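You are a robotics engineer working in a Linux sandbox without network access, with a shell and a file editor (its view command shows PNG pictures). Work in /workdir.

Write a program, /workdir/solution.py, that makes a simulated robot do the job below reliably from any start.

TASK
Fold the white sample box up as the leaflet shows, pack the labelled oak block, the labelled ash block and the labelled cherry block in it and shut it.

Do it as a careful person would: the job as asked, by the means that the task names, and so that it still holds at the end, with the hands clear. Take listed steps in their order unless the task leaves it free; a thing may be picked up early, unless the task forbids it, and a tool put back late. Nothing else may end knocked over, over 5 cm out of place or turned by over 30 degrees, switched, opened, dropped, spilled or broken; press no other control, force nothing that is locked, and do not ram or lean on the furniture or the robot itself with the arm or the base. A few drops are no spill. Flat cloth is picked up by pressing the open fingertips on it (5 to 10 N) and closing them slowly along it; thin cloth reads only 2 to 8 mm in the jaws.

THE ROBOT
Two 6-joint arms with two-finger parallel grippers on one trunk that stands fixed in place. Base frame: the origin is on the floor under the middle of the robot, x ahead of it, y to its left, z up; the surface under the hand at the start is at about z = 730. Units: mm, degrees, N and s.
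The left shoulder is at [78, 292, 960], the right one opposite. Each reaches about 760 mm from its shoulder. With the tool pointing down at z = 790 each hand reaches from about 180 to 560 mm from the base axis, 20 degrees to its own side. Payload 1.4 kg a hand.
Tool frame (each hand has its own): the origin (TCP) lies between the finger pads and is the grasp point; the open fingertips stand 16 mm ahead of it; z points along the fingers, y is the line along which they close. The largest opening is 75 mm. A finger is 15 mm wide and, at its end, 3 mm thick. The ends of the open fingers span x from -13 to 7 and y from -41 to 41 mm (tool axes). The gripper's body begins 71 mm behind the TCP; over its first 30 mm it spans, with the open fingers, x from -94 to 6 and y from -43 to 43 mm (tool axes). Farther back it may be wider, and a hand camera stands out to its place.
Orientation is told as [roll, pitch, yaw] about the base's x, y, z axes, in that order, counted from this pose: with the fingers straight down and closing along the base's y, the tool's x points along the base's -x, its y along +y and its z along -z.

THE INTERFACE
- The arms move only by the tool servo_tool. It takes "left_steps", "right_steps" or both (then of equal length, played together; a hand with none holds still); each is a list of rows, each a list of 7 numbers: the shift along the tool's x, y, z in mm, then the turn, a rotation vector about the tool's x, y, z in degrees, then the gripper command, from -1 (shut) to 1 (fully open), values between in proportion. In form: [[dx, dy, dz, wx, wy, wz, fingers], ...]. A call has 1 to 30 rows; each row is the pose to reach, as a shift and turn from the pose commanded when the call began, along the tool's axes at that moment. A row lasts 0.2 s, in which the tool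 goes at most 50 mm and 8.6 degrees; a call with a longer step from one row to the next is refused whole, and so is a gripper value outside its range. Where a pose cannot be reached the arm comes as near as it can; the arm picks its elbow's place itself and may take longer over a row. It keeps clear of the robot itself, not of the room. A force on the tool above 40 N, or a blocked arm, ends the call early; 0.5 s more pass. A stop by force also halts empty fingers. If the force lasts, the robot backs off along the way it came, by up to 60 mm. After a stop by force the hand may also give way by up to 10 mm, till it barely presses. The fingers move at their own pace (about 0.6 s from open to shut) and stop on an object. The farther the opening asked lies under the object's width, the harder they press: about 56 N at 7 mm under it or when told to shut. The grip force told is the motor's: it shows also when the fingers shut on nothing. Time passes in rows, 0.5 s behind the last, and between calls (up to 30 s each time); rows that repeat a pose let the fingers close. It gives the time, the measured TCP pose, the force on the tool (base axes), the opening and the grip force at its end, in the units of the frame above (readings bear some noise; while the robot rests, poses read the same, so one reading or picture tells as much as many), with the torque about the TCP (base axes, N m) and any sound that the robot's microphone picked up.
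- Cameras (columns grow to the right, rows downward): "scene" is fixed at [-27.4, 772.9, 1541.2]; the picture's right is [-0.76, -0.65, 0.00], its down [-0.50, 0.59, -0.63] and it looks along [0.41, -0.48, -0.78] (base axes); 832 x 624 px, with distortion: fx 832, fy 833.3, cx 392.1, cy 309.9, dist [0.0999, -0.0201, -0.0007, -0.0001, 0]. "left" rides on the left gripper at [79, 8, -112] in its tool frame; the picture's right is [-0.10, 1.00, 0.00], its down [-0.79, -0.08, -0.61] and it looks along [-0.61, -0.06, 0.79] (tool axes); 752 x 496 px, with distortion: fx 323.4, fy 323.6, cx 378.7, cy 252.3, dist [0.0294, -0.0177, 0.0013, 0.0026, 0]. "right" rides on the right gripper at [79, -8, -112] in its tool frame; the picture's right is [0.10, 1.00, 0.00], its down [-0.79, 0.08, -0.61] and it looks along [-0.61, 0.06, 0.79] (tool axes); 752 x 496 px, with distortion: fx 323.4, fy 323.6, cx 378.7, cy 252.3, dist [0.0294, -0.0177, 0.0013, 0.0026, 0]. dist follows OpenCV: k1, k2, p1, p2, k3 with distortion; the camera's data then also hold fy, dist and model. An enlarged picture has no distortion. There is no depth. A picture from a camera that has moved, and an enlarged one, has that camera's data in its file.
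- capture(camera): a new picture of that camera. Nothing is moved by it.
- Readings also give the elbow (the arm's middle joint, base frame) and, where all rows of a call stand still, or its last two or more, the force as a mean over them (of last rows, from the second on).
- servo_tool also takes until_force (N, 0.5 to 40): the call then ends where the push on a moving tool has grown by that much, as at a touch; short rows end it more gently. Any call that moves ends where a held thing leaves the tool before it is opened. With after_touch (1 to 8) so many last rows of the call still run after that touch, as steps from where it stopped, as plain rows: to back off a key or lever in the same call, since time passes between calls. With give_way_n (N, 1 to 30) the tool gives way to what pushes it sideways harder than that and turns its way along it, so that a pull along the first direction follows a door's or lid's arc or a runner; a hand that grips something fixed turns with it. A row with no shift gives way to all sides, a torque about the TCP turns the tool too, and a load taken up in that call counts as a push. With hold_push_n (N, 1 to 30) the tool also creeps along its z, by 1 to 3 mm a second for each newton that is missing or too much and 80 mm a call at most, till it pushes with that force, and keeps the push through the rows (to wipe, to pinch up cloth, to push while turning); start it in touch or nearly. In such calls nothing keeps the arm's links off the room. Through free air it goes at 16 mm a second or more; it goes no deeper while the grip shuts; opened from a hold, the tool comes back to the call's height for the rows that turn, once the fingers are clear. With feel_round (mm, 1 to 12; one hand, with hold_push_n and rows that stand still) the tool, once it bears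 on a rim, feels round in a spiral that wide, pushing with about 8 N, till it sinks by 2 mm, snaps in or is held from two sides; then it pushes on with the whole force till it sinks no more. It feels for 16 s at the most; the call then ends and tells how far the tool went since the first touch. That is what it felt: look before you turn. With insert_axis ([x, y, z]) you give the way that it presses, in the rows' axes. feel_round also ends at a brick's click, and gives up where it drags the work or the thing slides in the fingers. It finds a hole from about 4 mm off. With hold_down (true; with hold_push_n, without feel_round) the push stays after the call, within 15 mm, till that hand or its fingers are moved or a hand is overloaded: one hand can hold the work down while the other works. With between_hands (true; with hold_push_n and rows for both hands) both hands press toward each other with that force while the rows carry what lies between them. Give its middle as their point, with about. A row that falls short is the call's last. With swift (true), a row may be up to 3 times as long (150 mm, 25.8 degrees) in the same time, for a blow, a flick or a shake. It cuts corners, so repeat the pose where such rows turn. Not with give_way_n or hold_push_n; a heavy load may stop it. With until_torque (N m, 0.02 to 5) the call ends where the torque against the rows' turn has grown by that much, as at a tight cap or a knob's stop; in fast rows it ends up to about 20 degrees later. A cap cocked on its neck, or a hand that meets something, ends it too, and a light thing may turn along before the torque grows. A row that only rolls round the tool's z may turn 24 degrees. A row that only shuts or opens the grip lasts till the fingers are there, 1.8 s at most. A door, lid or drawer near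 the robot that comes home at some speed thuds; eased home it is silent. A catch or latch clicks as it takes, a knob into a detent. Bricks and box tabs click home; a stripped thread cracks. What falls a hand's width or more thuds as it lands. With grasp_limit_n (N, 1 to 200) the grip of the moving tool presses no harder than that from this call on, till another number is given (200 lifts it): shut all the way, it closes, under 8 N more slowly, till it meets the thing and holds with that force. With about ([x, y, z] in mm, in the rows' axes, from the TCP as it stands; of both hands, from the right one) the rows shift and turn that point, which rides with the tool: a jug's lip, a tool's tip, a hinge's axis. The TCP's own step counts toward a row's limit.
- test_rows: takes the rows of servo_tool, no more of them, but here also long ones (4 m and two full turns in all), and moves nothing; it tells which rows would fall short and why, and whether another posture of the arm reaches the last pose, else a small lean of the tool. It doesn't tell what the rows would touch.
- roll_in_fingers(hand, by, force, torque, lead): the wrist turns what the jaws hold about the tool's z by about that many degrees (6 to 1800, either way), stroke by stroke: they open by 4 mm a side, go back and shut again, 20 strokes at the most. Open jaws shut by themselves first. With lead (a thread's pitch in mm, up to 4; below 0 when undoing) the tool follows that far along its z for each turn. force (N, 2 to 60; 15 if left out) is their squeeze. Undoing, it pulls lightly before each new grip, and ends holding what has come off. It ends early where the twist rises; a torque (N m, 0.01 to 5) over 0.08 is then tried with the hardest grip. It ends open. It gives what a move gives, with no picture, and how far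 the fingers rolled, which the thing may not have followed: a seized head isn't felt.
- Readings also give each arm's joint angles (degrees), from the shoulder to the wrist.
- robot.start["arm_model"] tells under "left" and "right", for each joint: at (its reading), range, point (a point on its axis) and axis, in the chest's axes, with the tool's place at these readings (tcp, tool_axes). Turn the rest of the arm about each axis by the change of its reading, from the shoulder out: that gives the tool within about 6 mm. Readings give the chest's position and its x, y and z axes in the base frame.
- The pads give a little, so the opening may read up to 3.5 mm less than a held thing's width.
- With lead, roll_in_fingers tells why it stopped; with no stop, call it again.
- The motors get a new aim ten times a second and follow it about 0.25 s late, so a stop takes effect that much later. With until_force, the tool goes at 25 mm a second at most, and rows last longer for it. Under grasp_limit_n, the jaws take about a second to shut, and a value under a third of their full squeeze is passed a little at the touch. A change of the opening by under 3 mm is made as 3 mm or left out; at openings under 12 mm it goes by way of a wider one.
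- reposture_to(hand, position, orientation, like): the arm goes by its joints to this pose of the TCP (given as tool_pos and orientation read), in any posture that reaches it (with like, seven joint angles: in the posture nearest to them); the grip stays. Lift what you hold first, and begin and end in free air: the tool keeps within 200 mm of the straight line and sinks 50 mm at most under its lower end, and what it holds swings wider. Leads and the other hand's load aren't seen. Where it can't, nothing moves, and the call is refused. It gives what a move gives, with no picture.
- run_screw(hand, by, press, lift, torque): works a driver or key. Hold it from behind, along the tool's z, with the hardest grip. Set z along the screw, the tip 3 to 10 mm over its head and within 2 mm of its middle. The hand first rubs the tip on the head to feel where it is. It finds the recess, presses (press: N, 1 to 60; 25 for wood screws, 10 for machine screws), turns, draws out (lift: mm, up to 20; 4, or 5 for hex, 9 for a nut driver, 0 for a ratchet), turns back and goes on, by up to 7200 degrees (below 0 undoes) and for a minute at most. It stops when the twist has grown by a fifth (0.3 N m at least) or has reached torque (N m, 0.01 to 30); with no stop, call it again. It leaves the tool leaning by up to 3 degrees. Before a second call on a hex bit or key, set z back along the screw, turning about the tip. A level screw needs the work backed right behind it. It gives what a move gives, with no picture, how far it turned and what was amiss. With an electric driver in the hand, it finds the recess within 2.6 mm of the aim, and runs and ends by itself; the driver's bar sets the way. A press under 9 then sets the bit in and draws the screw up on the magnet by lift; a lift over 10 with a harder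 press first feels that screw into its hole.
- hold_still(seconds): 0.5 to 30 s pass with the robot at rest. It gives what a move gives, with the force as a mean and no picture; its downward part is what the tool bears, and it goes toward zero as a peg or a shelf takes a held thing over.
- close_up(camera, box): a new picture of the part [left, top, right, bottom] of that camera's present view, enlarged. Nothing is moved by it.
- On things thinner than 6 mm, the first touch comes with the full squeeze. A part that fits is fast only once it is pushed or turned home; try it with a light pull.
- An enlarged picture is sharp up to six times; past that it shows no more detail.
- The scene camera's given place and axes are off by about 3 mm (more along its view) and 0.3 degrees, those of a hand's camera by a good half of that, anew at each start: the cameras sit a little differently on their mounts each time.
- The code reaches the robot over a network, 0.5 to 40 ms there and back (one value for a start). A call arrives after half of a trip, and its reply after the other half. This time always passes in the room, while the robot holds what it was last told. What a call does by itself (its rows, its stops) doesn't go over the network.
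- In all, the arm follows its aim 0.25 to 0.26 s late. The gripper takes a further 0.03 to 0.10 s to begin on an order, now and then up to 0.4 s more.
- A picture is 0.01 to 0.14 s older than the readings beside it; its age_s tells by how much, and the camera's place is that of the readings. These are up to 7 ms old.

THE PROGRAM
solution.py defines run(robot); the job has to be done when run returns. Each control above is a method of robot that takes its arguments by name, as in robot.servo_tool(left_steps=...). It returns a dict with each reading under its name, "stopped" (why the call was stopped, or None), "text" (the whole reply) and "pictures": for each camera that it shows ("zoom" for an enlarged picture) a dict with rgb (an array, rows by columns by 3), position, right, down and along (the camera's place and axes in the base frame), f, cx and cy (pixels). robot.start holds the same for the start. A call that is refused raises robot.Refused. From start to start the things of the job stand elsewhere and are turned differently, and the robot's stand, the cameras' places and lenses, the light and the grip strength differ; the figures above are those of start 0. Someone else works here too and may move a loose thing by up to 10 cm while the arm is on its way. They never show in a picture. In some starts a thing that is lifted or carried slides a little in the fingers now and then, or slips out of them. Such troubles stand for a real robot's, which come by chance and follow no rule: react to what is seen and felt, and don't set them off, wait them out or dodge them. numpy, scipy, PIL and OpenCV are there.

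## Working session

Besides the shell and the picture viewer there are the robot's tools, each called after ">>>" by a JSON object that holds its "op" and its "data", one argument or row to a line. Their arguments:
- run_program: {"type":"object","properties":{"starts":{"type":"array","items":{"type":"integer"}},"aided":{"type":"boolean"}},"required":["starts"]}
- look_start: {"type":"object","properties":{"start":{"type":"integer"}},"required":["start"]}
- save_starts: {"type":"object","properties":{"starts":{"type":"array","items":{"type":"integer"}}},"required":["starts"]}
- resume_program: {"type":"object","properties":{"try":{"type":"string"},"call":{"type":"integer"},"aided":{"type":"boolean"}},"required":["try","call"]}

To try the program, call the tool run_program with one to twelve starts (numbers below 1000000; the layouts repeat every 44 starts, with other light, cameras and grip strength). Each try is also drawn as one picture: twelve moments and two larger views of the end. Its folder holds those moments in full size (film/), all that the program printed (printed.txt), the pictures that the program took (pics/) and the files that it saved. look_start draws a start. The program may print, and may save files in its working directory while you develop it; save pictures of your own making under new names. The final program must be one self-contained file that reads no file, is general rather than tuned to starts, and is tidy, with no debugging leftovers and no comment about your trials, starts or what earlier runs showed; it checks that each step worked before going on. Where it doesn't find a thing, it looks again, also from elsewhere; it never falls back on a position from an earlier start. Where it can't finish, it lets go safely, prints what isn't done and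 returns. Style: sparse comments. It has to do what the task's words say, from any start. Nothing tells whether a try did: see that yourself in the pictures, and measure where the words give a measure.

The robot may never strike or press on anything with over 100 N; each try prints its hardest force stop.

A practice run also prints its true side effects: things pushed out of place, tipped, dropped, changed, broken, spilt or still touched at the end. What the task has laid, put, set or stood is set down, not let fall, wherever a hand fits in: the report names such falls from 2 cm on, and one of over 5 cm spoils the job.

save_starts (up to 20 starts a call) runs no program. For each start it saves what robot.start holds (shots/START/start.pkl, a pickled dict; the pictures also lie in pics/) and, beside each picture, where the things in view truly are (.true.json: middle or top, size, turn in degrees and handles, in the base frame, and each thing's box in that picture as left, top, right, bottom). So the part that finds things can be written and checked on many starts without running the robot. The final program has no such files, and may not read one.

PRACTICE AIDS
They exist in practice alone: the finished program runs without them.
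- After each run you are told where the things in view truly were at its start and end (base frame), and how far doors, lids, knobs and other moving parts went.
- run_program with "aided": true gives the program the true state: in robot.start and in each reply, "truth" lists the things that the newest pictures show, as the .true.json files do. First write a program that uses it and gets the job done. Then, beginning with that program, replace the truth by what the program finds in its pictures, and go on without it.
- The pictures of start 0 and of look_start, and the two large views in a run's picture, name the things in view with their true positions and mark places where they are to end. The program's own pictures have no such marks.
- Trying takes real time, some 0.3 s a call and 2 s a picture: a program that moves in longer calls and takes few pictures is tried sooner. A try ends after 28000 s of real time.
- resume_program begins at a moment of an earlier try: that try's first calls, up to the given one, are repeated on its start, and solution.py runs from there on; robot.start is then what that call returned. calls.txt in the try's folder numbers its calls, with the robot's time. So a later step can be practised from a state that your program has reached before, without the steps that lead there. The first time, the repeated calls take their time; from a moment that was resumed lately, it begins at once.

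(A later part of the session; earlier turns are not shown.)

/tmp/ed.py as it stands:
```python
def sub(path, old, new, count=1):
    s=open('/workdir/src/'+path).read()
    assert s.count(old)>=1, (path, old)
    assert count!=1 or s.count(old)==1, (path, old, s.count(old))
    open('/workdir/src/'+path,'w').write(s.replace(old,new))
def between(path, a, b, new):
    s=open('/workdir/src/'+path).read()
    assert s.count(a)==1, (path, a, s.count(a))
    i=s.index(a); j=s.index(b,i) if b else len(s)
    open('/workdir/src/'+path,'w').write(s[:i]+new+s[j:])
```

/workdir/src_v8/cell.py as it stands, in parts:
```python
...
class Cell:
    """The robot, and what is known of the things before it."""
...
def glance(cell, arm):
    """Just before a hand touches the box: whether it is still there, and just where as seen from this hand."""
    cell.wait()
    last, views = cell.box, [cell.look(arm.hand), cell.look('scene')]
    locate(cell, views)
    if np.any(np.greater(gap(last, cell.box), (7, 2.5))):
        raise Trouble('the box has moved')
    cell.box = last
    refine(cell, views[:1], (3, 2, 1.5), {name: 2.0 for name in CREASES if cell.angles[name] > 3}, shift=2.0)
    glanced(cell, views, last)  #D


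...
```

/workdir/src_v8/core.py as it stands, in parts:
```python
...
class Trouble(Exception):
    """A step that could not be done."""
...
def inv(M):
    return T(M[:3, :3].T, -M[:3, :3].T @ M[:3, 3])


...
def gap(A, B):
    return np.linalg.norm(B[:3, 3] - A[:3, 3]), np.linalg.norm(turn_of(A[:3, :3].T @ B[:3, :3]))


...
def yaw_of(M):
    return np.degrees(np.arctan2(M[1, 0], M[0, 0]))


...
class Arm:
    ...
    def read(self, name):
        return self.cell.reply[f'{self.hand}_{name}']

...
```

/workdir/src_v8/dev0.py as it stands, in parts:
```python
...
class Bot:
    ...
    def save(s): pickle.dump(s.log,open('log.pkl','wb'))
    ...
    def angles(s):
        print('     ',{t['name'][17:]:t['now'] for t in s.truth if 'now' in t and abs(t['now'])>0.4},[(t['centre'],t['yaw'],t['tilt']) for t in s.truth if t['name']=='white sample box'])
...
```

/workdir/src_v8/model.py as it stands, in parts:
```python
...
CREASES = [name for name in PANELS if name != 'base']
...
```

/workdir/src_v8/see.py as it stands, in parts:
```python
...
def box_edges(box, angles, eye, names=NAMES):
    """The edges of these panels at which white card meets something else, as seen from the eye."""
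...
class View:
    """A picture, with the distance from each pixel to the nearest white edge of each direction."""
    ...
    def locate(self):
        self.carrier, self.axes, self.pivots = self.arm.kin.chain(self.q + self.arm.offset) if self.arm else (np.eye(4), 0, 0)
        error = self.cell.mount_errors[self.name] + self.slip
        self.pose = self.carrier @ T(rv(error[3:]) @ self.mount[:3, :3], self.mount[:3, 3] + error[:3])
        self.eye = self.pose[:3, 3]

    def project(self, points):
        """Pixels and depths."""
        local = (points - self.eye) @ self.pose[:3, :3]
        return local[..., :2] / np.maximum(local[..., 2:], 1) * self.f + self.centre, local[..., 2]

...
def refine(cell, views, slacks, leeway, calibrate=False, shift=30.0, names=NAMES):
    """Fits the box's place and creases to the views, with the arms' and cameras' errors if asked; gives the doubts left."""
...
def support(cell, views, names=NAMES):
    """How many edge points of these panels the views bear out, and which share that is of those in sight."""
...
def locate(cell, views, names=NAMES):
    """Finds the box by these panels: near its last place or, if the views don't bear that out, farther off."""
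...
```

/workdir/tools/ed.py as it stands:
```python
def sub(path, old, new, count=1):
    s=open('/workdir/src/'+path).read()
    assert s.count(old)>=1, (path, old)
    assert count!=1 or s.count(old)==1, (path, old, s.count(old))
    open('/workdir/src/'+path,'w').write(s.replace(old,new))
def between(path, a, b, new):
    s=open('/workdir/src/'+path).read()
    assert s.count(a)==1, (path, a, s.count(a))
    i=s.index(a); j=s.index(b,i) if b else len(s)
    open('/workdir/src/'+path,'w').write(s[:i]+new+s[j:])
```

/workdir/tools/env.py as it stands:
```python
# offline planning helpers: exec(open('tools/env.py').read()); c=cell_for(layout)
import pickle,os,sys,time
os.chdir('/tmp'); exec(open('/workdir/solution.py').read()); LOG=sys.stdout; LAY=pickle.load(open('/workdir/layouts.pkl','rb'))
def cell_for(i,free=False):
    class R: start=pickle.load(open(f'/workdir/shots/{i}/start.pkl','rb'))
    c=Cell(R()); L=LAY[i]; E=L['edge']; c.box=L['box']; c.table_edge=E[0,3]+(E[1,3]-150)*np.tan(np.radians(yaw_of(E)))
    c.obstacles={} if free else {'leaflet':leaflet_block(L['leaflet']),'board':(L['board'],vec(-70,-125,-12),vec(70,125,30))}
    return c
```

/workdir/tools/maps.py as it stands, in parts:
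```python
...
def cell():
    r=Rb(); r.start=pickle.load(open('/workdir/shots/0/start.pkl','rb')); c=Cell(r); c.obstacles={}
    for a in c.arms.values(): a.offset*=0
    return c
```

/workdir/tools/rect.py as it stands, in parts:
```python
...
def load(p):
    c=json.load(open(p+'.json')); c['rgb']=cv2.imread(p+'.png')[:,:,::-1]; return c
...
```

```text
truly, at the start (base frame, mm): white sample box middle [432.0, 138.0, 731.0], turned -6.0 degrees; labelled oak block middle [505.0, -166.0, 751.0], turned -130.0 degrees; white sample box inside top [432.0, 139.0, 733.0], turned -6.0 degrees; labelled ash block middle [566.0, -218.0, 751.0], turned -130.0 degrees; labelled cherry block middle [628.0, -269.0, 751.0], turned -130.0 degrees; white sample box left front ear middle [300.0, 38.0, 731.0], turned to -0.0 degrees (shut 90.0, open 0.0); white sample box left side middle [312.0, 150.0, 731.0], turned to 0.0 degrees (shut 90.0, open 0.0); white sample box inner wall middle [415.0, -27.0, 731.0], turned to -0.0 degrees (shut 90.0, open 0.0); white sample box front wall middle [420.0, 27.0, 731.0], turned to -0.0 degrees (shut 90.0, open 0.0); white sample box left back ear middle [323.0, 259.0, 731.0], turned to 0.0 degrees (shut 90.0, open 0.0); white sample box wall top middle [418.0, 0.0, 731.0], turned to -0.0 degrees (shut 90.0, open 0.0); order board middle [566.0, -218.0, 736.0], turned -130.0 degrees; white sample box back wall middle [443.0, 248.0, 731.0], turned to -0.0 degrees (shut 90.0, open 0.0); white sample box right front ear middle [540.0, 13.0, 731.0], turned to -0.0 degrees (shut 90.0, open 0.0); white sample box left lid wing middle [344.0, 367.0, 731.0], turned to 0.0 degrees (shut 90.0, open 0.0); white sample box right side middle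 [552.0, 125.0, 731.0], turned to 0.0 degrees (shut 90.0, open 0.0)
truly, at the end (base frame, mm): white sample box middle [397.0, 32.0, 731.0], turned -14.0 degrees; white sample box left back ear middle [349.0, 128.0, 756.0], turned to 92.4 degrees (shut 90.0, open 0.0); white sample box back wall middle [418.0, 116.0, 756.0], turned to 90.5 degrees (shut 90.0, open 0.0); order board middle [566.0, -218.0, 736.0], turned -130.0 degrees; white sample box wall top middle [377.0, -49.0, 780.0], turned to 86.4 degrees (shut 90.0, open 0.0); white sample box left lid wing middle [308.0, 56.0, 757.0], turned to 87.8 degrees (shut 90.0, open 0.0); white sample box left side middle [304.0, 55.0, 756.0], turned to 89.6 degrees (shut 90.0, open 0.0); white sample box lid middle [399.0, 36.0, 776.0], turned to 92.2 degrees (shut 90.0, open 0.0); white sample box front wall middle [377.0, -52.0, 756.0], turned to 89.4 degrees (shut 90.0, open 0.0); white sample box inner wall middle [378.0, -45.0, 756.0], turned to 92.8 degrees (shut 90.0, open 0.0); white sample box lid flap middle [380.0, -38.0, 753.0], turned to 102.3 degrees (shut 90.0, open 0.0)
truly, parts that move: white sample box left front ear turns from 90 (shut) to 0 (open) degrees: -0 at the start, -11 to 130.8 on the way, 89.6 at the end; white sample box left side turns from 90 (shut) to 0 (open) degrees: 0 at the start, 0 to 141.3 on the way, 89.6 at the end; white sample box inner wall turns from 90 (shut) to 0 (open) degrees: -0 at the start, -0 to 109.1 on the way, 92.8 at the end; white sample box front wall turns from 90 (shut) to 0 (open) degrees: -0 at the start, -0.9 to 91.7 on the way, 89.4 at the end; white sample box left back ear turns from 90 (shut) to 0 (open) degrees: 0 at the start, -11.2 to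 164.4 on the way, 92.4 at the end; white sample box wall top turns from 90 (shut) to 0 (open) degrees: -0 at the start, -1 to 93.2 on the way, 86.4 at the end; white sample box back wall turns from 90 (shut) to 0 (open) degrees: -0 at the start, -2.1 to 90.6 on the way, 90.5 at the end; white sample box right front ear turns from 90 (shut) to 0 (open) degrees: -0 at the start, -13.9 to 132.1 on the way, 89.6 at the end
The box is folded, packed and shut.

start 27: the program ran to its end; ended at 1983 s after 1156 calls; force stops 1, the hardest at 40 N; side effects: none; picture: runs/091_start27/film.png
truly, at the start (base frame, mm): white sample box middle [486.0, 216.0, 731.0], turned -8.0 degrees; labelled oak block middle [394.0, -117.0, 751.0], turned -78.0 degrees; white sample box inside top [486.0, 218.0, 733.0], turned -8.0 degrees; labelled ash block middle [472.0, -100.0, 751.0], turned -78.0 degrees; labelled cherry block middle [551.0, -84.0, 751.0], turned -78.0 degrees; white sample box left side middle [366.0, 233.0, 731.0], turned to 0.0 degrees (shut 90.0, open 0.0); white sample box left front ear middle [351.0, 122.0, 731.0], turned to -0.0 degrees (shut 90.0, open 0.0); white sample box front wall middle [471.0, 107.0, 731.0], turned to -0.0 degrees (shut 90.0, open 0.0); white sample box left back ear middle [382.0, 342.0, 731.0], turned to 0.0 degrees (shut 90.0, open 0.0); white sample box wall top middle [467.0, 80.0, 731.0], turned to -0.0 degrees (shut 90.0, open 0.0); white sample box inner wall middle [463.0, 53.0, 731.0], turned to 0.0 degrees (shut 90.0, open 0.0); white sample box back wall middle [501.0, 326.0, 731.0], turned to -0.0 degrees (shut 90.0, open 0.0); white sample box right side middle [606.0, 200.0, 731.0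], turned to 0.0 degrees (shut 90.0, open 0.0); white sample box right front ear middle [590.0, 88.0, 731.0], turned to -0.0 degrees (shut 90.0, open 0.0); white sample box left lid wing middle [407.0, 449.0, 731.0], turned to 0.0 degrees (shut 90.0, open 0.0); white sample box lid middle [516.0, 431.0, 731.0], turned to 0.0 degrees (shut 90.0, open 0.0)
truly, at the end (base frame, mm): white sample box left back ear middle [323.0, 189.0, 756.0], turned to 92.9 degrees (shut 90.0, open 0.0); white sample box back wall middle [392.0, 186.0, 756.0], turned to 90.5 degrees (shut 90.0, open 0.0); white sample box lid middle [384.0, 105.0, 776.0], turned to 92.2 degrees (shut 90.0, open 0.0); white sample box left lid wing middle [291.0, 112.0, 757.0], turned to 87.8 degrees (shut 90.0, open 0.0); white sample box left side middle [287.0, 110.0, 756.0], turned to 89.6 degrees (shut 90.0, open 0.0); white sample box right lid wing middle [476.0, 93.0, 757.0], turned to 87.8 degrees (shut 90.0, open 0.0); white sample box right side middle [480.0, 90.0, 756.0], turned to 89.5 degrees (shut 90.0, open 0.0); order board middle [472.0, -100.0, 736.0], turned -78.0 degrees; white sample box wall top middle [375.0, 17.0, 779.0], turned to 91.2 degrees (shut 90.0, open 0.0)
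truly, parts that move: white sample box left side turns from 90 (shut) to 0 (open) degrees: 0 at the start, 0 to 141.4 on the way, 89.6 at the end; white sample box left front ear turns from 90 (shut) to 0 (open) degrees: -0 at the start, -11 to 131.2 on the way, 89.6 at the end; white sample box front wall turns from 90 (shut) to 0 (open) degrees: -0 at the start, -3 to 91.7 on the way, 89.4 at the end; white sample box left back ear turns from 90 (shut) to 0 (open) degrees: 0 at the start, -11.3 to 165.5 on the way, 92.9 at the end; white sample box wall top turns from 90 (shut) to 0 (open) degrees: -0 at the start, -1 to 97.2 on the way, 91.2 at the end; white sample box inner wall turns from 90 (shut) to 0 (open) degrees: 0 at the start, 0 to 109.3 on the way, 88 at the end; white sample box back wall turns from 90 (shut) to 0 (open) degrees: -0 at the start, -1.5 to 90.6 on the way, 90.5 at the end; white sample box right side turns from 90 (shut) to 0 (open) degrees: 0 at the start, 0 to 142.6 on the way, 89.5 at the end
The box is folded, packed and shut.

start 29: the program ran to its end; ended at 1785 s after 1086 calls; force stops 0; side effects: none; picture: runs/091_start29/film.png
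truly, at the start (base frame, mm): white sample box middle [377.0, 130.0, 731.0], turned -12.0 degrees; labelled oak block middle [432.0, -162.0, 751.0], turned 92.0 degrees; white sample box inside top [378.0, 132.0, 733.0], turned -12.0 degrees; labelled ash block middle [352.0, -165.0, 751.0], turned 92.0 degrees; labelled cherry block middle [272.0, -167.0, 751.0], turned 92.0 degrees; order board middle [352.0, -165.0, 736.0], turned 92.0 degrees; white sample box left side middle [259.0, 154.0, 731.0], turned to 0.0 degrees (shut 90.0, open 0.0); white sample box front wall middle [355.0, 21.0, 731.0], turned to -0.0 degrees (shut 90.0, open 0.0); white sample box left front ear middle [237.0, 44.0, 731.0], turned to -0.0 degrees (shut 90.0, open 0.0); white sample box wall top middle [350.0, -5.0, 731.0], turned to -0.0 degrees (shut 90.0, open 0.0); white sample box inner wall middle [344.0, -32.0, 731.0], turned to -0.0 degrees (shut 90.0, open 0.0); white sample box back wall middle [400.0, 238.0, 731.0], turned to -0.0 degrees (shut 90.0, open 0.0); white sample box left back ear middle [282.0, 262.0, 731.0], turned to 0.0 degrees (shut 90.0, open 0.0); white sample box right side middle [496.0, 105.0, 731.0], turned to 0.0 degrees (shut 90.0, open 0.0); white sample box right front ear middle [473.0, -5.0, 731.0], turned to -0.0 degrees (shut 90.0, open 0.0); white sample box right back ear middle [518.0, 213.0, 731.0], turned to 0.0 degrees (shut 90.0, open 0.0)
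truly, at the end (base frame, mm): white sample box middle [374.0, 25.0, 731.0], turned -11.0 degrees; order board middle [352.0, -165.0, 736.0], turned 92.0 degrees; white sample box left back ear middle [321.0, 119.0, 756.0], turned to 92.4 degrees (shut 90.0, open 0.0); white sample box back wall middle [390.0, 110.0, 756.0], turned to 90.6 degrees (shut 90.0, open 0.0); white sample box wall top middle [359.0, -57.0, 779.0], turned to 91.0 degrees (shut 90.0, open 0.0); white sample box front wall middle [358.0, -60.0, 756.0], turned to 89.4 degrees (shut 90.0, open 0.0); white sample box inner wall middle [359.0, -53.0, 756.0], turned to 88.2 degrees (shut 90.0, open 0.0); box leaflet middle [672.0, 220.0, 863.0], turned -90.0 degrees; white sample box lid flap middle [361.0, -45.0, 753.0], turned to 102.6 degrees (shut 90.0, open 0.0); white sample box lid middle [375.0, 30.0, 776.0], turned to 92.1 degrees (shut 90.0, open 0.0); white sample box left lid wing middle [284.0, 45.0, 757.0], turned to 87.8 degrees (shut 90.0, open 0.0); white sample box left side middle [279.0, 43.0, 756.0], turned to 89.6 degrees (shut 90.0, open 0.0)
truly, parts that move: white sample box left side turns from 90 (shut) to 0 (open) degrees: 0 at the start, 0 to 140 on the way, 89.6 at the end; white sample box front wall turns from 90 (shut) to 0 (open) degrees: -0 at the start, -0.5 to 92.1 on the way, 89.4 at the end; white sample box left front ear turns from 90 (shut) to 0 (open) degrees: -0 at the start, -8.2 to 131.3 on the way, 89.6 at the end; white sample box wall top turns from 90 (shut) to 0 (open) degrees: -0 at the start, -0.8 to 96.3 on the way, 91 at the end; white sample box inner wall turns from 90 (shut) to 0 (open) degrees: -0 at the start, -0 to 104.3 on the way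, 88.2 at the end; white sample box back wall turns from 90 (shut) to 0 (open) degrees: -0 at the start, -1.4 to 90.6 on the way, 90.6 at the end; white sample box left back ear turns from 90 (shut) to 0 (open) degrees: 0 at the start, -8.4 to 164.1 on the way, 92.4 at the end; white sample box right side turns from 90 (shut) to 0 (open) degrees: 0 at the start, 0 to 143.7 on the way, 89.9 at the end
The box is folded, packed and shut.

start 31: the program ran to its end; ended at 1800 s after 1081 calls; force stops 1, the hardest at 40 N; side effects: none; picture: runs/091_start31/film.png
truly, at the start (base frame, mm): white sample box middle [397.0, 64.0, 731.0], turned -20.0 degrees; labelled oak block middle [544.0, -189.0, 751.0], turned -153.0 degrees; white sample box inside top [397.0, 66.0, 733.0], turned -20.0 degrees; labelled ash block middle [580.0, -260.0, 751.0], turned -153.0 degrees; labelled cherry block middle [616.0, -332.0, 751.0], turned -153.0 degrees; white sample box left front ear middle [245.0, -1.0, 731.0], turned to -0.0 degrees (shut 90.0, open 0.0); white sample box left side middle [283.0, 105.0, 731.0], turned to 0.0 degrees (shut 90.0, open 0.0); white sample box front wall middle [359.0, -40.0, 731.0], turned to -0.0 degrees (shut 90.0, open 0.0); white sample box wall top middle [350.0, -66.0, 731.0], turned to -0.0 degrees (shut 90.0, open 0.0); white sample box inner wall middle [341.0, -91.0, 731.0], turned to 0.0 degrees (shut 90.0, open 0.0); white sample box left back ear middle [320.0, 209.0, 731.0], turned to 0.0 degrees (shut 90.0, open 0.0); white sample box back wall middle [434.0, 169.0, 731.0], turned to -0.0 degrees (shut 90.0, open 0.0); white sample box right front ear middle [472.0, -82.0, 731.0], turned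 to -0.0 degrees (shut 90.0, open 0.0); white sample box right side middle [510.0, 24.0, 731.0], turned to 0.0 degrees (shut 90.0, open 0.0); order board middle [580.0, -260.0, 736.0], turned -153.0 degrees; white sample box right back ear middle [547.0, 128.0, 731.0], turned to 0.0 degrees (shut 90.0, open 0.0)
truly, at the end (base frame, mm): white sample box inside top [448.0, 45.0, 733.0], turned -12.0 degrees; white sample box left back ear middle [397.0, 138.0, 756.0], turned to 92.7 degrees (shut 90.0, open 0.0); white sample box back wall middle [466.0, 128.0, 756.0], turned to 90.5 degrees (shut 90.0, open 0.0); order board middle [580.0, -260.0, 736.0], turned -153.0 degrees; white sample box left lid wing middle [357.0, 65.0, 757.0], turned to 87.8 degrees (shut 90.0, open 0.0); white sample box left side middle [353.0, 64.0, 756.0], turned to 89.6 degrees (shut 90.0, open 0.0); white sample box wall top middle [429.0, -38.0, 780.0], turned to 84.7 degrees (shut 90.0, open 0.0); white sample box lid middle [448.0, 48.0, 776.0], turned to 92.2 degrees (shut 90.0, open 0.0); white sample box front wall middle [429.0, -41.0, 756.0], turned to 89.4 degrees (shut 90.0, open 0.0)
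truly, parts that move: white sample box left front ear turns from 90 (shut) to 0 (open) degrees: -0 at the start, -8.9 to 130.7 on the way, 89.6 at the end; white sample box left side turns from 90 (shut) to 0 (open) degrees: 0 at the start, 0 to 140.4 on the way, 89.6 at the end; white sample box front wall turns from 90 (shut) to 0 (open) degrees: -0 at the start, -6.7 to 91.7 on the way, 89.4 at the end; white sample box wall top turns from 90 (shut) to 0 (open) degrees: -0 at the start, -0.3 to 90.9 on the way, 84.7 at the end; white sample box inner wall turns from 90 (shut) to 0 (open) degrees: 0 at the start, 0 to 122.6 on the way, 94.4 at the end; white sample box left back ear turns from 90 (shut) to 0 (open) degrees: 0 at the start, -9.2 to 164.1 on the way, 92.7 at the end; white sample box back wall turns from 90 (shut) to 0 (open) degrees: -0 at the start, -2.6 to 90.6 on the way, 90.5 at the end; white sample box right front ear turns from 90 (shut) to 0 (open) degrees: -0 at the start, -13.7 to 132.2 on the way, 89.6 at the end
The box is folded, packed and shut.

start 32: the program ran to its end; ended at 1716 s after 1051 calls; force stops 0; side effects: none; picture: runs/091_start32/film.png
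truly, at the start (base frame, mm): white sample box middle [484.0, 106.0, 731.0], turned 10.0 degrees; labelled oak block middle [470.0, -177.0, 751.0], turned 160.0 degrees; white sample box inside top [484.0, 108.0, 733.0], turned 10.0 degrees; labelled ash block middle [443.0, -252.0, 751.0], turned 160.0 degrees; labelled cherry block middle [416.0, -328.0, 751.0], turned 160.0 degrees; white sample box left side middle [365.0, 86.0, 731.0], turned to 0.0 degrees (shut 90.0, open 0.0); white sample box left front ear middle [384.0, -25.0, 731.0], turned to -0.0 degrees (shut 90.0, open 0.0); white sample box left back ear middle [347.0, 195.0, 731.0], turned to 0.0 degrees (shut 90.0, open 0.0); white sample box front wall middle [503.0, -3.0, 731.0], turned to -0.0 degrees (shut 90.0, open 0.0); white sample box back wall middle [466.0, 216.0, 731.0], turned to -0.0 degrees (shut 90.0, open 0.0); white sample box wall top middle [508.0, -30.0, 731.0], turned to -0.0 degrees (shut 90.0, open 0.0); white sample box inner wall middle [512.0, -56.0, 731.0], turned to 0.0 degrees (shut 90.0, open 0.0); white sample box left lid wing middle [339.0, 304.0, 731.0], turned to 0.0 degrees (shut 90.0, open 0.0); order board middle [443.0, -252.0, 736.0], turned 160.0 degrees; white sample box lid middle [448.0, 320.0, 731.0], turned to 0.0 degrees (shut 90.0, open 0.0); white sample box right side middle [603.0, 127.0, 731.0], turned to 0.0 degrees (shut 90.0, open 0.0)
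truly, at the end (base frame, mm): white sample box middle [378.0, 113.0, 731.0], turned -15.0 degrees; white sample box left back ear middle [331.0, 210.0, 756.0], turned to 92.7 degrees (shut 90.0, open 0.0); white sample box back wall middle [400.0, 196.0, 756.0], turned to 90.5 degrees (shut 90.0, open 0.0); order board middle [443.0, -252.0, 736.0], turned 160.0 degrees; white sample box left lid wing middle [289.0, 139.0, 757.0], turned to 87.8 degrees (shut 90.0, open 0.0); white sample box lid middle [379.0, 117.0, 776.0], turned to 92.2 degrees (shut 90.0, open 0.0); white sample box left side middle [284.0, 137.0, 756.0], turned to 89.6 degrees (shut 90.0, open 0.0); white sample box right lid wing middle [468.0, 91.0, 757.0], turned to 87.8 degrees (shut 90.0, open 0.0); white sample box right side middle [471.0, 88.0, 756.0], turned to 89.5 degrees (shut 90.0, open 0.0); white sample box wall top middle [356.0, 32.0, 780.0], turned to 84.0 degrees (shut 90.0, open 0.0); white sample box lid flap middle [359.0, 43.0, 753.0], turned to 102.4 degrees (shut 90.0, open 0.0); white sample box inner wall middle [357.0, 36.0, 757.0], turned to 95.1 degrees (shut 90.0, open 0.0); white sample box front wall middle [355.0, 29.0, 756.0], turned to 89.4 degrees (shut 90.0, open 0.0)
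truly, parts that move: white sample box left side turns from 90 (shut) to 0 (open) degrees: 0 at the start, 0 to 139.3 on the way, 89.6 at the end; white sample box left front ear turns from 90 (shut) to 0 (open) degrees: -0 at the start, -6.8 to 131.3 on the way, 89.6 at the end; white sample box left back ear turns from 90 (shut) to 0 (open) degrees: 0 at the start, -7 to 164.5 on the way, 92.7 at the end; white sample box front wall turns from 90 (shut) to 0 (open) degrees: -0 at the start, -1.2 to 91.6 on the way, 89.4 at the end; white sample box back wall turns from 90 (shut) to 0 (open) degrees: -0 at the start, -1.2 to 90.6 on the way, 90.5 at the end; white sample box wall top turns from 90 (shut) to 0 (open) degrees: -0 at the start, -0.2 to 89.5 on the way, 84 at the end; white sample box inner wall turns from 90 (shut) to 0 (open) degrees: 0 at the start, 0 to 122.8 on the way, 95.1 at the end; white sample box left lid wing turns from 90 (shut) to 0 (open) degrees: 0 at the start, 0 to 108.1 on the way, 87.8 at the end
The box is folded, packed and shut.

start 72: the program ran to its end; ended at 1888 s after 1123 calls; force stops 1, the hardest at 40 N; side effects: none; picture: runs/091_start72/film.png
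truly, at the start (base frame, mm): white sample box middle [350.0, 113.0, 731.0], turned 29.0 degrees; labelled oak block middle [236.0, -123.0, 751.0], turned -121.0 degrees; white sample box inside top [349.0, 115.0, 733.0], turned 29.0 degrees; labelled ash block middle [305.0, -164.0, 751.0], turned -121.0 degrees; labelled cherry block middle [374.0, -205.0, 751.0], turned -121.0 degrees; order board middle [305.0, -164.0, 736.0], turned -121.0 degrees; white sample box back wall middle [296.0, 210.0, 731.0], turned to -0.0 degrees (shut 90.0, open 0.0); white sample box left side middle [245.0, 54.0, 731.0], turned to 0.0 degrees (shut 90.0, open 0.0); white sample box left front ear middle [300.0, -44.0, 731.0], turned to -0.0 degrees (shut 90.0, open 0.0); white sample box left back ear middle [191.0, 151.0, 731.0], turned to 0.0 degrees (shut 90.0, open 0.0); white sample box front wall middle [404.0, 17.0, 731.0], turned to -0.0 degrees (shut 90.0, open 0.0); white sample box right side middle [455.0, 172.0, 731.0], turned to 0.0 degrees (shut 90.0, open 0.0); white sample box inner wall middle [431.0, -31.0, 731.0], turned to 0.0 degrees (shut 90.0, open 0.0); white sample box wall top middle [418.0, -7.0, 731.0], turned to -0.0 degrees (shut 90.0, open 0.0); white sample box right back ear middle [401.0, 268.0, 731.0], turned to 0.0 degrees (shut 90.0, open 0.0); white sample box lid middle [244.0, 302.0, 731.0], turned to 0.0 degrees (shut 90.0, open 0.0)
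truly, at the end (base frame, mm): white sample box middle [369.0, 77.0, 731.0], turned -6.0 degrees; white sample box left back ear middle [308.0, 165.0, 756.0], turned to 92.8 degrees (shut 90.0, open 0.0); white sample box back wall middle [377.0, 163.0, 756.0], turned to 90.5 degrees (shut 90.0, open 0.0); order board middle [304.0, -165.0, 736.0], turned -120.0 degrees; white sample box lid middle [369.0, 81.0, 776.0], turned to 92.1 degrees (shut 90.0, open 0.0); white sample box left lid wing middle [277.0, 88.0, 757.0], turned to 87.8 degrees (shut 90.0, open 0.0); white sample box left side middle [273.0, 86.0, 756.0], turned to 89.6 degrees (shut 90.0, open 0.0); box leaflet middle [660.0, 227.0, 863.0], turned -83.0 degrees; white sample box right lid wing middle [461.0, 70.0, 757.0], turned to 87.8 degrees (shut 90.0, open 0.0); white sample box right side middle [465.0, 67.0, 756.0], turned to 89.5 degrees (shut 90.0, open 0.0)
truly, parts that move: white sample box back wall turns from 90 (shut) to 0 (open) degrees: -0 at the start, -2.6 to 90.7 on the way, 90.5 at the end; white sample box left side turns from 90 (shut) to 0 (open) degrees: 0 at the start, 0 to 141.2 on the way, 89.6 at the end; white sample box left front ear turns from 90 (shut) to 0 (open) degrees: -0 at the start, -10.7 to 131.5 on the way, 89.6 at the end; white sample box left back ear turns from 90 (shut) to 0 (open) degrees: 0 at the start, -11 to 164.6 on the way, 92.8 at the end; white sample box front wall turns from 90 (shut) to 0 (open) degrees: -0 at the start, -0.5 to 91.6 on the way, 89.4 at the end; white sample box right side turns from 90 (shut) to 0 (open) degrees: 0 at the start, 0 to 143.4 on the way, 89.5 at the end; white sample box inner wall turns from 90 (shut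) to 0 (open) degrees: 0 at the start, 0 to 122.3 on the way, 95.8 at the end; white sample box wall top turns from 90 (shut) to 0 (open) degrees: -0 at the start, -0.9 to 88.2 on the way, 83.3 at the end
The box is folded, packed and shut.
```

```bash
cd /workdir; ls runs/091_start13 runs/091_start13/film; for d in runs/091_start*; do echo "$d: $(grep -c ' DO ' $d/log.txt) works; $(grep -h 'TROUBLE\|SETBACK\|dragged\|relay' $d/log.txt | cut -c1-70 | tr -s ' ' | tr '\n' ';')"; done; python3 - <<'E'
import glob
from PIL import Image
ims=[]
for d in sorted(glob.glob('/workdir/runs/091_start*')):
    fs=sorted((f for f in glob.glob(d+'/pics/*.png')),key=lambda f:int(f.split('/')[-1].split('_')[0]))
    im=Image.open(fs[-1]).convert('RGB'); im.thumbnail((400,330)); ims.append(im)
W=Image.new('RGB',(1600,990))
for i,im in enumerate(ims): W.paste(im,(i%4*400,i//4*330))
W.save('/workdir/view/a.png')
E
```

```text
runs/091_start13:
calls.txt
ck.pkl
film
film.png
log.pkl
log.txt
pics
printed.txt
solution.py

runs/091_start13/film:
00_0s.png
01_97s.png
02_247s.png
03_476s.png
04_611s.png
05_779s.png
06_982s.png
07_1106s.png
08_1278s.png
09_1405s.png
10_1581s.png
11_1722s.png
runs/091_start13: 27 works; 
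runs/091_start15: 27 works; 652 TROUBLE the left arm was stopped;
runs/091_start18: 29 works; 
runs/091_start21: 28 works; 
runs/091_start22: 31 works; 
runs/091_start24: 36 works; 1080 TROUBLE the box has moved;1092 TROUBLE the box has moved;1104 TROUBLE the box has moved;1116 TROUBLE the box has moved;
runs/091_start25: 31 works; 547 TROUBLE the left arm was stopped;
runs/091_start27: 33 works; 101 TROUBLE the left arm was stopped;743 TROUBLE the left arm was stopped;
runs/091_start29: 33 works; 957 TROUBLE a block has moved;
runs/091_start31: 30 works; 766 TROUBLE the left arm was stopped;
runs/091_start32: 30 works; 
runs/091_start72: 30 works; 715 TROUBLE the left arm was stopped;972 relay 27 [ 340. -340. 739.];
```

View /workdir/view/a.png

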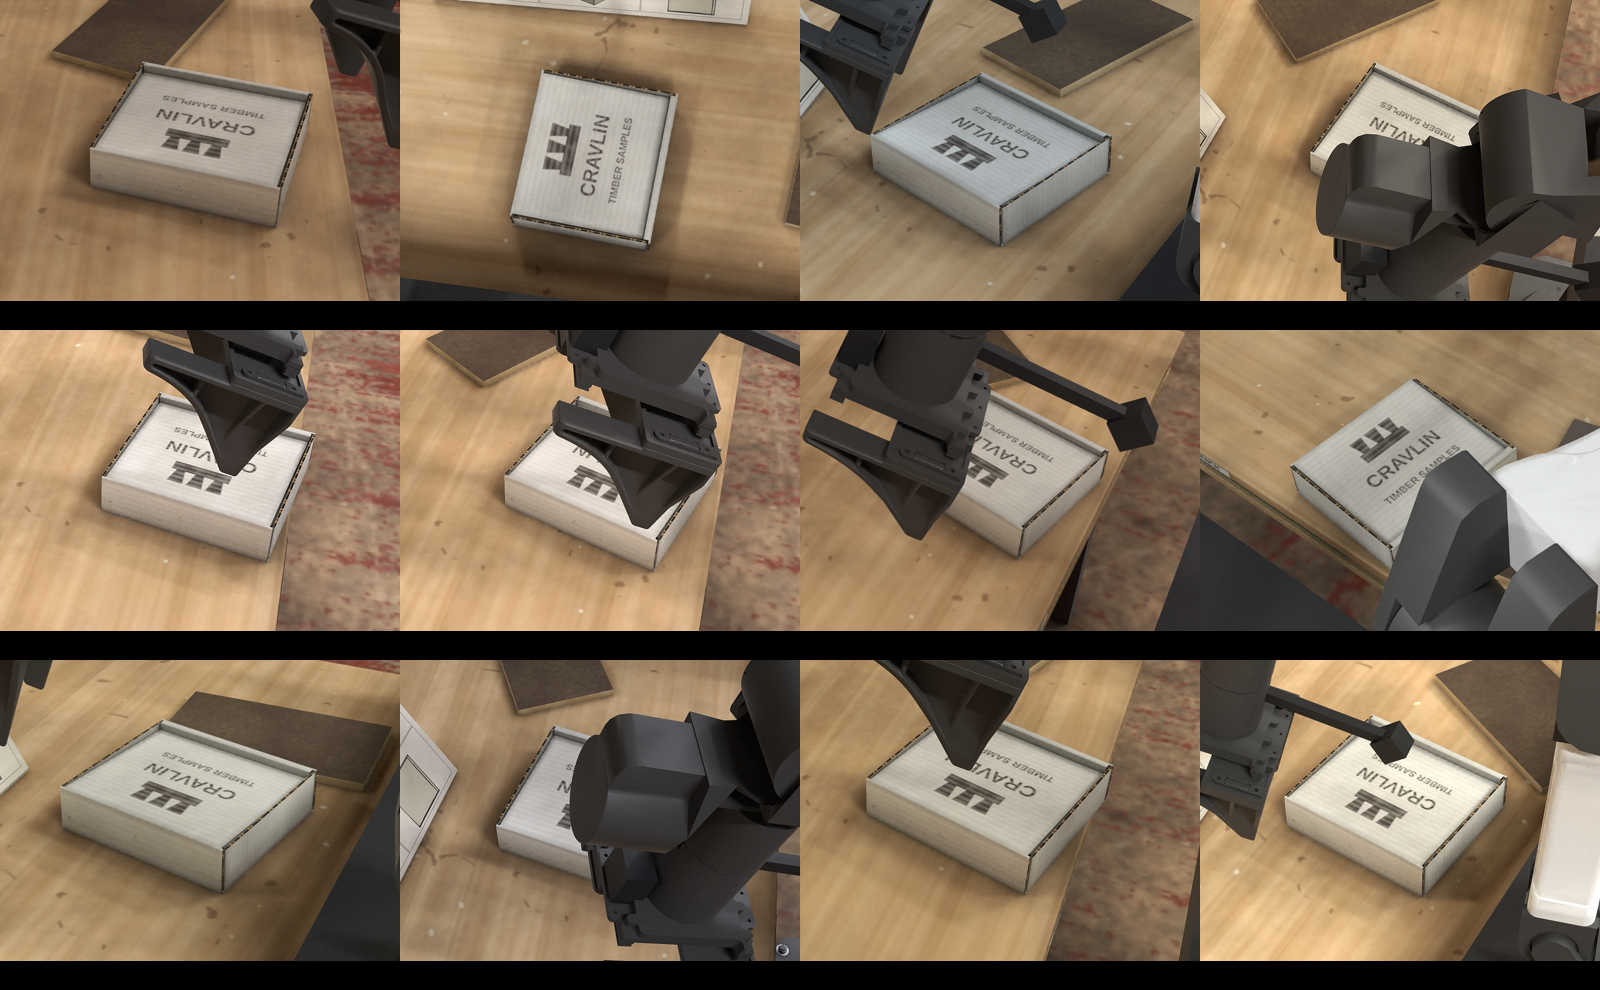

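```bash
cd /workdir; awk '$1>=1066 && $1<=1135' runs/091_start24/log.txt | cut -c1-200; echo; python3 tools/brief.py 091_start25 520 575; echo; python3 tools/brief.py 091_start27 85 135; grep -h -B1 "TROUBLE the left" runs/091_start{15,25,27,31,72}/log.txt | cut -c1-210; for s in 15 27 31 72; do grep -B6 "TROUBLE the left" runs/091_start$s/log.txt | grep DO | cut -c1-90; done
```

```text
1075 check p311 t1765 sup 672 0.80 err [13.   1.2  0.7] back~30.5+-0.9 lid~0.2+-1.1 | top=90 back=31 wing-=58 lid=0 
1075 -- ck
1075 DO Push  left [-1.0, -36.0] score 22 hold [ 25.  -83.2] [ 0.  0. -1.] -5.0 hold [ 45.  -69.4] [-0.2  0.4 -0.9] -1.0 at [419.  53. -16.]
1080 TROUBLE the box has moved
1081    peek p314 
1087 check p317 t1785 sup 613 0.78 err [12.9  0.9  0.6] back~30.2+-0.7 lid~0.7+-0.9 |  
1087 -- ck
1087 DO Push  left [-1.0, -36.0] score 16 hold [ 25.  -83.2] [ 0.  0. -1.] -5.0 hold [ 45.  -69.4] [-0.2  0.4 -0.9] -1.0 at [419.  53. -16.]
1092 TROUBLE the box has moved
1093    peek p320 
1099 check p323 t1800 sup 612 0.77 err [13.5  1.   0.6] back~31.2+-0.7 lid~-0.8+-0.9 |  
1099 -- ck
1099 DO Push  left [-1.0, -36.0] score 10 hold [ 25.  -83.2] [ 0.  0. -1.] -5.0 hold [ 45.  -69.4] [-0.2  0.4 -0.9] -1.0 at [419.  53. -16.]
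1104 TROUBLE the box has moved
1105    peek p326 
1111 check p329 t1814 sup 493 0.76 err [13.5  1.   0.6] back~31.5+-0.8 lid~-1.1+-1.0 |  
1111 -- ck
1111 DO Push  left [-1.0, -24.0] score 7 hold [  0.  -83.2] [ 0.  0. -1.] -5.0 hold [ 45.  -69.4] [-0.2  0.4 -0.9] -1.0 at [420.  53. -16.]
1116 TROUBLE the box has moved
1117    peek p332 
1123 check p335 t1830 sup 631 0.78 err [13.5  1.   0.6] back~31.1+-0.7 lid~-0.7+-0.9 |  
1123 -- ck
1123    searched 74 15 (array([405., 100.]), -18)
1123   carry left side- (0, -1, 0) 27 1.0
1129   glance p337 [ 0.6 -1.6 -0.4] sup 96 0.80
1132    wall g 2.0 50.2 

wall 2.2 55; > side-~83 
534 carry left side- (0, 1, 0) 28 1 wall 2.2 55.4; !! w 1 (row 1: the arm can't take that pose from this postur TROUBLE the left arm was stopped p159 box(456, 90, -37, 0) > side+~83 side-~82 
558 Roll front R [40,1,0,12] s14 at [446 96 -36] step p167 fe-=79 side-=79 inner=14 front=51 fe+=80 side+=80;

> side-~12 
90 Nip side- L [0,-1,0,0] s27 at [483 222 -8] !! stopped in row 1 (left hand): the force on the tool passe TROUBLE the left arm was stopped p37 side-=62 box(491, 215, -9, 0) > side-~37 
113 Nip side- L [0,-1,0,0] s27 at [502 221 -7] !! stopped in row 11 (left hand): the held thing left the to over 2.1 60.4 p43 side-=109;
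652   !! stopped in row 21 (left hand): the force on the tool passed its limit at 40 
652 TROUBLE the left arm was stopped
--
547   !! w 1 (row 1: the arm can't take that pose from this posture; short by 0.0 mm and 4.0 degrees)
547 TROUBLE the left arm was stopped
--
101   !! stopped in row 1 (left hand): the force on the tool passed its limit at 40  
101 TROUBLE the left arm was stopped
--
743   !! stopped in row 18 (left hand): the arm was blocked (hand on something outsi 
743 TROUBLE the left arm was stopped
--
766   !! stopped in row 21 (left hand): the force on the tool passed its limit at 40 
766 TROUBLE the left arm was stopped
--
715   !! stopped in row 19 (left hand): the force on the tool passed its limit at 40 
715 TROUBLE the left arm was stopped
642 DO Nip wing+ left [0.0, -1.0, 0.0, 0.0] score 27 at [361. 132.  28.]
90 DO Nip side- left [0.0, -1.0, 0.0, 0.0] score 27 at [483. 222.  -8.]
732 DO Pinch wing+ left [-30.0, -1.0, 0.0, 32.0] score 19 at [372. 127.  19.]
755 DO Nip wing- left [-30.0, -1.0, 0.0, 0.0] score 24 at [433. 100.  -3.]
703 DO Nip wing+ left [0.0, -1.0, 0.0, 0.0] score 26 at [338.  98.  29.]
```

```bash
cd /workdir; cat > tools/glanceset.py <<'E'
# offline: rebuilds the views of glances: for run,n,cell,views,truthbox,moved in glance_views('091')
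import glob,json,types
exec(open('/workdir/tools/env.py').read())
from PIL import Image
def glance_views(RUN,only=None):
    for d in sorted(glob.glob(f'/workdir/runs/{RUN}*')):
        L=pickle.load(open(d+'/log.pkl','rb')); st=pickle.load(open(d+'/ck.pkl','rb'))['start']; txt=open(d+'/log.txt').read()
        fs=sorted((f for f in glob.glob(d+'/pics/*.png') if not f.split('/')[-1].startswith('000')),key=lambda f:int(f.split('/')[-1].split('_')[0]))
        mv={int(m) for m in re.findall(r'(\d+) TROUBLE the box has moved',txt)}; ok={int(m) for m in re.findall(r'(\d+) +glance',txt)}
        c=Cell(types.SimpleNamespace(start=st))
        for n in sorted(mv if only=='moved' else mv|ok):
            a,b=L[n-2],L[n-1]; c.reply=L[n-3]; c.mount_errors=a['mount']; c.box=a['box'].copy(); c.angles=dict(a['angles'])
            for h,arm in c.arms.items(): arm.offset=a['arms'][h]['offset']
            views=[]
            for r in (a,b):
                f=fs[r['pic']-1]; P=json.load(open(f[:-3]+'json')); P['rgb']=np.array(Image.open(f).convert('RGB')); views.append(View(c,r['kind'].split()[1],P))
            t=[t for r in L[:n] for t in r.get('truth') or [] if t['name']=='white sample box' and r['kind'].startswith(('cap','clo'))]
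            yield d.split('/')[-1],n,c,views,t[-2:],n in mv
E
python3 - <<'E'
exec(open('/workdir/tools/glanceset.py').read())
ims=[]
for run in ('091_start24','090','089'):
  for d,n,c,views,t,mv in glance_views(run,'moved'):
    last=c.box; s0=[support(c,[v]) for v in views]
    def draw(v,col,im):
        e=box_edges(c.box,c.angles,v.eye)
        for p in v.project(e.points)[0]: cv2.circle(im,tuple(int(x) for x in np.clip(p,-999,999)),1,col,-1)
    I=[v.rgb.copy() for v in views]; [draw(v,(255,0,0),im) for v,im in zip(views,I)]
    locate(c,views); D=inv(last)@c.box; [draw(v,(0,0,255),im) for v,im in zip(views,I)]
    print(d,n,views[0].name,'found',np.r_[D[:2,3],yaw_of(D)],'before',np.round(s0,2).tolist(),'after',np.round([support(c,[v]) for v in views],2).tolist(),[(x['centre'][:2],x['yaw']) for x in t][-1:])
    if not ims: ims=I
Image.fromarray(np.hstack([ims[0],ims[1][:496]])).save('/workdir/view/a.png')
E
```

```text
091_start24 1080 right found [-6.3 -4.1 -0.3] before [[15.82, 0.21], [29.85, 0.53]] after [[64.14, 0.93], [26.09, 0.46]] [([406.0, 52.0], -17.0)]
091_start24 1092 right found [-6.1 -3.5 -0.5] before [[16.54, 0.22], [30.09, 0.55]] after [[62.71, 0.92], [28.05, 0.5]] [([406.0, 52.0], -17.0)]
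091_start24 1104 right found [-7.2 -3.7 -0.6] before [[29.67, 0.29], [31.29, 0.55]] after [[62.99, 0.9], [29.78, 0.51]] [([406.0, 52.0], -17.0)]
091_start24 1116 right found [-7.5 -3.6 -0.5] before [[16.96, 0.2], [31.25, 0.55]] after [[62.22, 0.89], [28.74, 0.5]] [([406.0, 52.0], -17.0)]
089_start5 1177 left found [ -4.2 -25.4  -0.8] before [[14.98, 0.07], [18.17, 0.17]] after [[2.3, 0.02], [45.4, 0.42]] [([444.0, 61.0], -24.0)]
```

View /workdir/view/a.png

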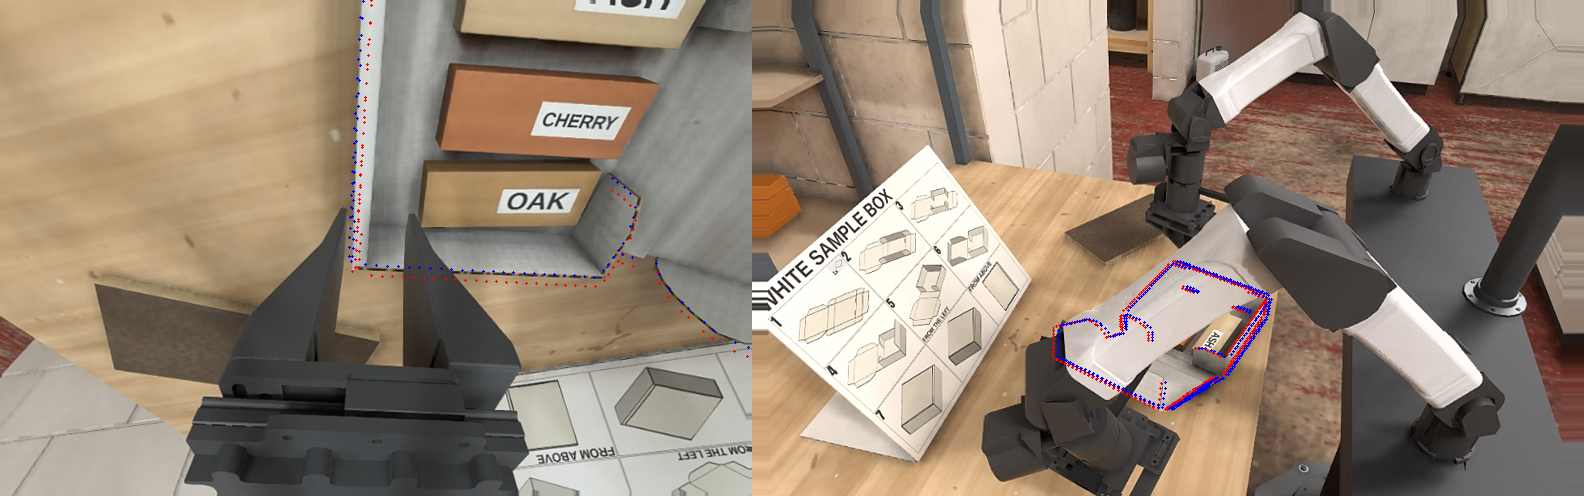

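```bash
cd /workdir; cat > /tmp/e5.py <<'E'
exec(open('/workdir/tools/ed.py').read())
sub('cell.py',"""    locate(cell, views)
    if np.any(np.greater(gap(last, cell.box), (7, 2.5))):
        raise Trouble('the box has moved')
    cell.box = last
""","""    before = support(cell, views[:1])[0]
    locate(cell, views)
    found, share = support(cell, views[:1])
    plain = share > 0.75 and found > max(40, 2 * before)
    if np.any(np.greater(gap(last, cell.box), (14, 4) if plain else (7, 2.5))):
        raise Trouble('the box has moved')
    cell.box = cell.box if plain else last
""")
E
python3 /tmp/e5.py; tools/mk.sh; cat > /tmp/g.py <<'E'
import sys
exec(open('/workdir/tools/glanceset.py').read())
N=0; P=0
for run in sys.argv[1:]:
  for d,n,c,views,t,mv in glance_views(run):
    last,ang=c.box,dict(c.angles); before=support(c,views[:1])[0]; locate(c,views); found,share=support(c,views[:1]); loc=c.box
    plain=share>0.75 and found>max(40,2*before); N+=1; P+=plain; out=[]
    for b in (last,loc):
        c.box,c.angles=b,dict(ang); views[0].slip[:]=0; views[0].locate()
        refine(c,views[:1],(3,2,1.5),{k:2.0 for k in CREASES if c.angles[k]>3},shift=2.0); out.append((c.box,support(c,views[:1])))
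    g=gap(out[0][0],out[1][0])[0]
    if plain and g>1.2 or out[0][1][1]<0.6 or gap(last,loc)[0]>7: print(d[4:],n,'plain' if plain else '-','loc %.1f'%gap(last,loc)[0],'diff %.1f'%g,'old %.0f %.2f'%out[0][1],'new %.0f %.2f'%out[1][1],flush=True)
print(N,P)
E
export OMP_NUM_THREADS=1 OPENBLAS_NUM_THREADS=1; (timeout 560 python3 /tmp/g.py 091_start24 091_start13 091_start15 091_start18 091_start21 091_start22 090_start26 > /tmp/fa.txt 2>&1 & timeout 560 python3 /tmp/g.py 091_start25 091_start27 091_start29 091_start3 091_start72 090_start14 > /tmp/fb.txt 2>&1; wait); cat /tmp/fa.txt /tmp/fb.txt
```

```text
start24 254 plain loc 2.5 diff 4.9 old 16 0.34 new 49 0.93
start24 260 - loc 6.1 diff 3.8 old 47 0.50 new 71 0.77
start24 348 - loc 0.4 diff 0.2 old 32 0.35 new 33 0.35
start24 402 - loc 4.1 diff 7.0 old 33 0.39 new 76 0.87
start24 424 - loc 0.7 diff 0.4 old 25 0.33 new 24 0.30
start24 452 - loc 4.6 diff 7.4 old 16 0.20 new 41 0.49
start24 487 - loc 2.1 diff 4.5 old 73 0.45 new 80 0.51
start24 1051 - loc 5.5 diff 7.6 old 31 0.43 new 64 0.90
start24 1057 plain loc 6.5 diff 1.6 old 126 0.97 new 126 0.97
start24 1080 plain loc 7.5 diff 3.2 old 66 0.96 new 66 0.97
start24 1092 plain loc 7.0 diff 3.2 old 64 0.96 new 65 0.96
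start24 1104 plain loc 8.1 diff 3.7 old 64 0.93 new 65 0.96
start24 1116 plain loc 8.3 diff 4.1 old 65 0.91 new 64 0.92
start24 1147 plain loc 5.2 diff 2.3 old 65 0.98 new 65 0.97
start24 1153 plain loc 5.8 diff 2.8 old 66 0.93 new 65 0.96
start13 989 plain loc 4.6 diff 2.6 old 64 0.95 new 65 0.96
start15 459 - loc 0.2 diff 0.1 old 69 0.60 new 69 0.60
start18 958 - loc 6.4 diff 6.3 old 6 0.08 new 70 0.91
start21 378 - loc 1.6 diff 4.5 old 23 0.43 new 43 0.82
start21 410 plain loc 2.8 diff 3.8 old 38 0.53 new 68 0.89
start22 1019 plain loc 3.5 diff 1.9 old 65 0.94 new 65 0.96
start26 226 plain loc 2.0 diff 5.3 old 29 0.40 new 67 0.92
start26 342 plain loc 3.9 diff 4.3 old 86 0.68 new 122 0.94
start26 456 plain loc 4.4 diff 1.4 old 52 0.96 new 51 0.98
start26 722 - loc 4.3 diff 3.4 old 67 0.46 new 94 0.86
start26 881 - loc 2.7 diff 2.1 old 44 0.60 new 46 0.62
start26 1385 plain loc 1.2 diff 6.3 old 38 0.41 new 66 0.83
start26 1413 plain loc 4.2 diff 1.5 old 66 0.97 new 65 0.97
start26 1419 plain loc 6.3 diff 8.3 old 33 0.46 new 62 0.93
333 78
start25 645 - loc 2.5 diff 4.7 old 24 0.31 new 18 0.24
start72 305 plain loc 5.0 diff 1.8 old 103 0.87 new 103 0.88
start72 664 plain loc 4.3 diff 1.5 old 92 0.96 new 92 0.96
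start72 686 plain loc 5.6 diff 1.9 old 90 0.93 new 91 0.93
start72 708 plain loc 5.8 diff 2.0 old 87 0.96 new 90 0.95
start14 1111 - loc 0.8 diff 0.3 old 56 0.58 new 55 0.57
start14 1117 plain loc 6.1 diff 1.7 old 144 0.92 new 147 0.94
start14 1147 plain loc 4.4 diff 2.5 old 64 0.93 new 65 0.96
337 80
```

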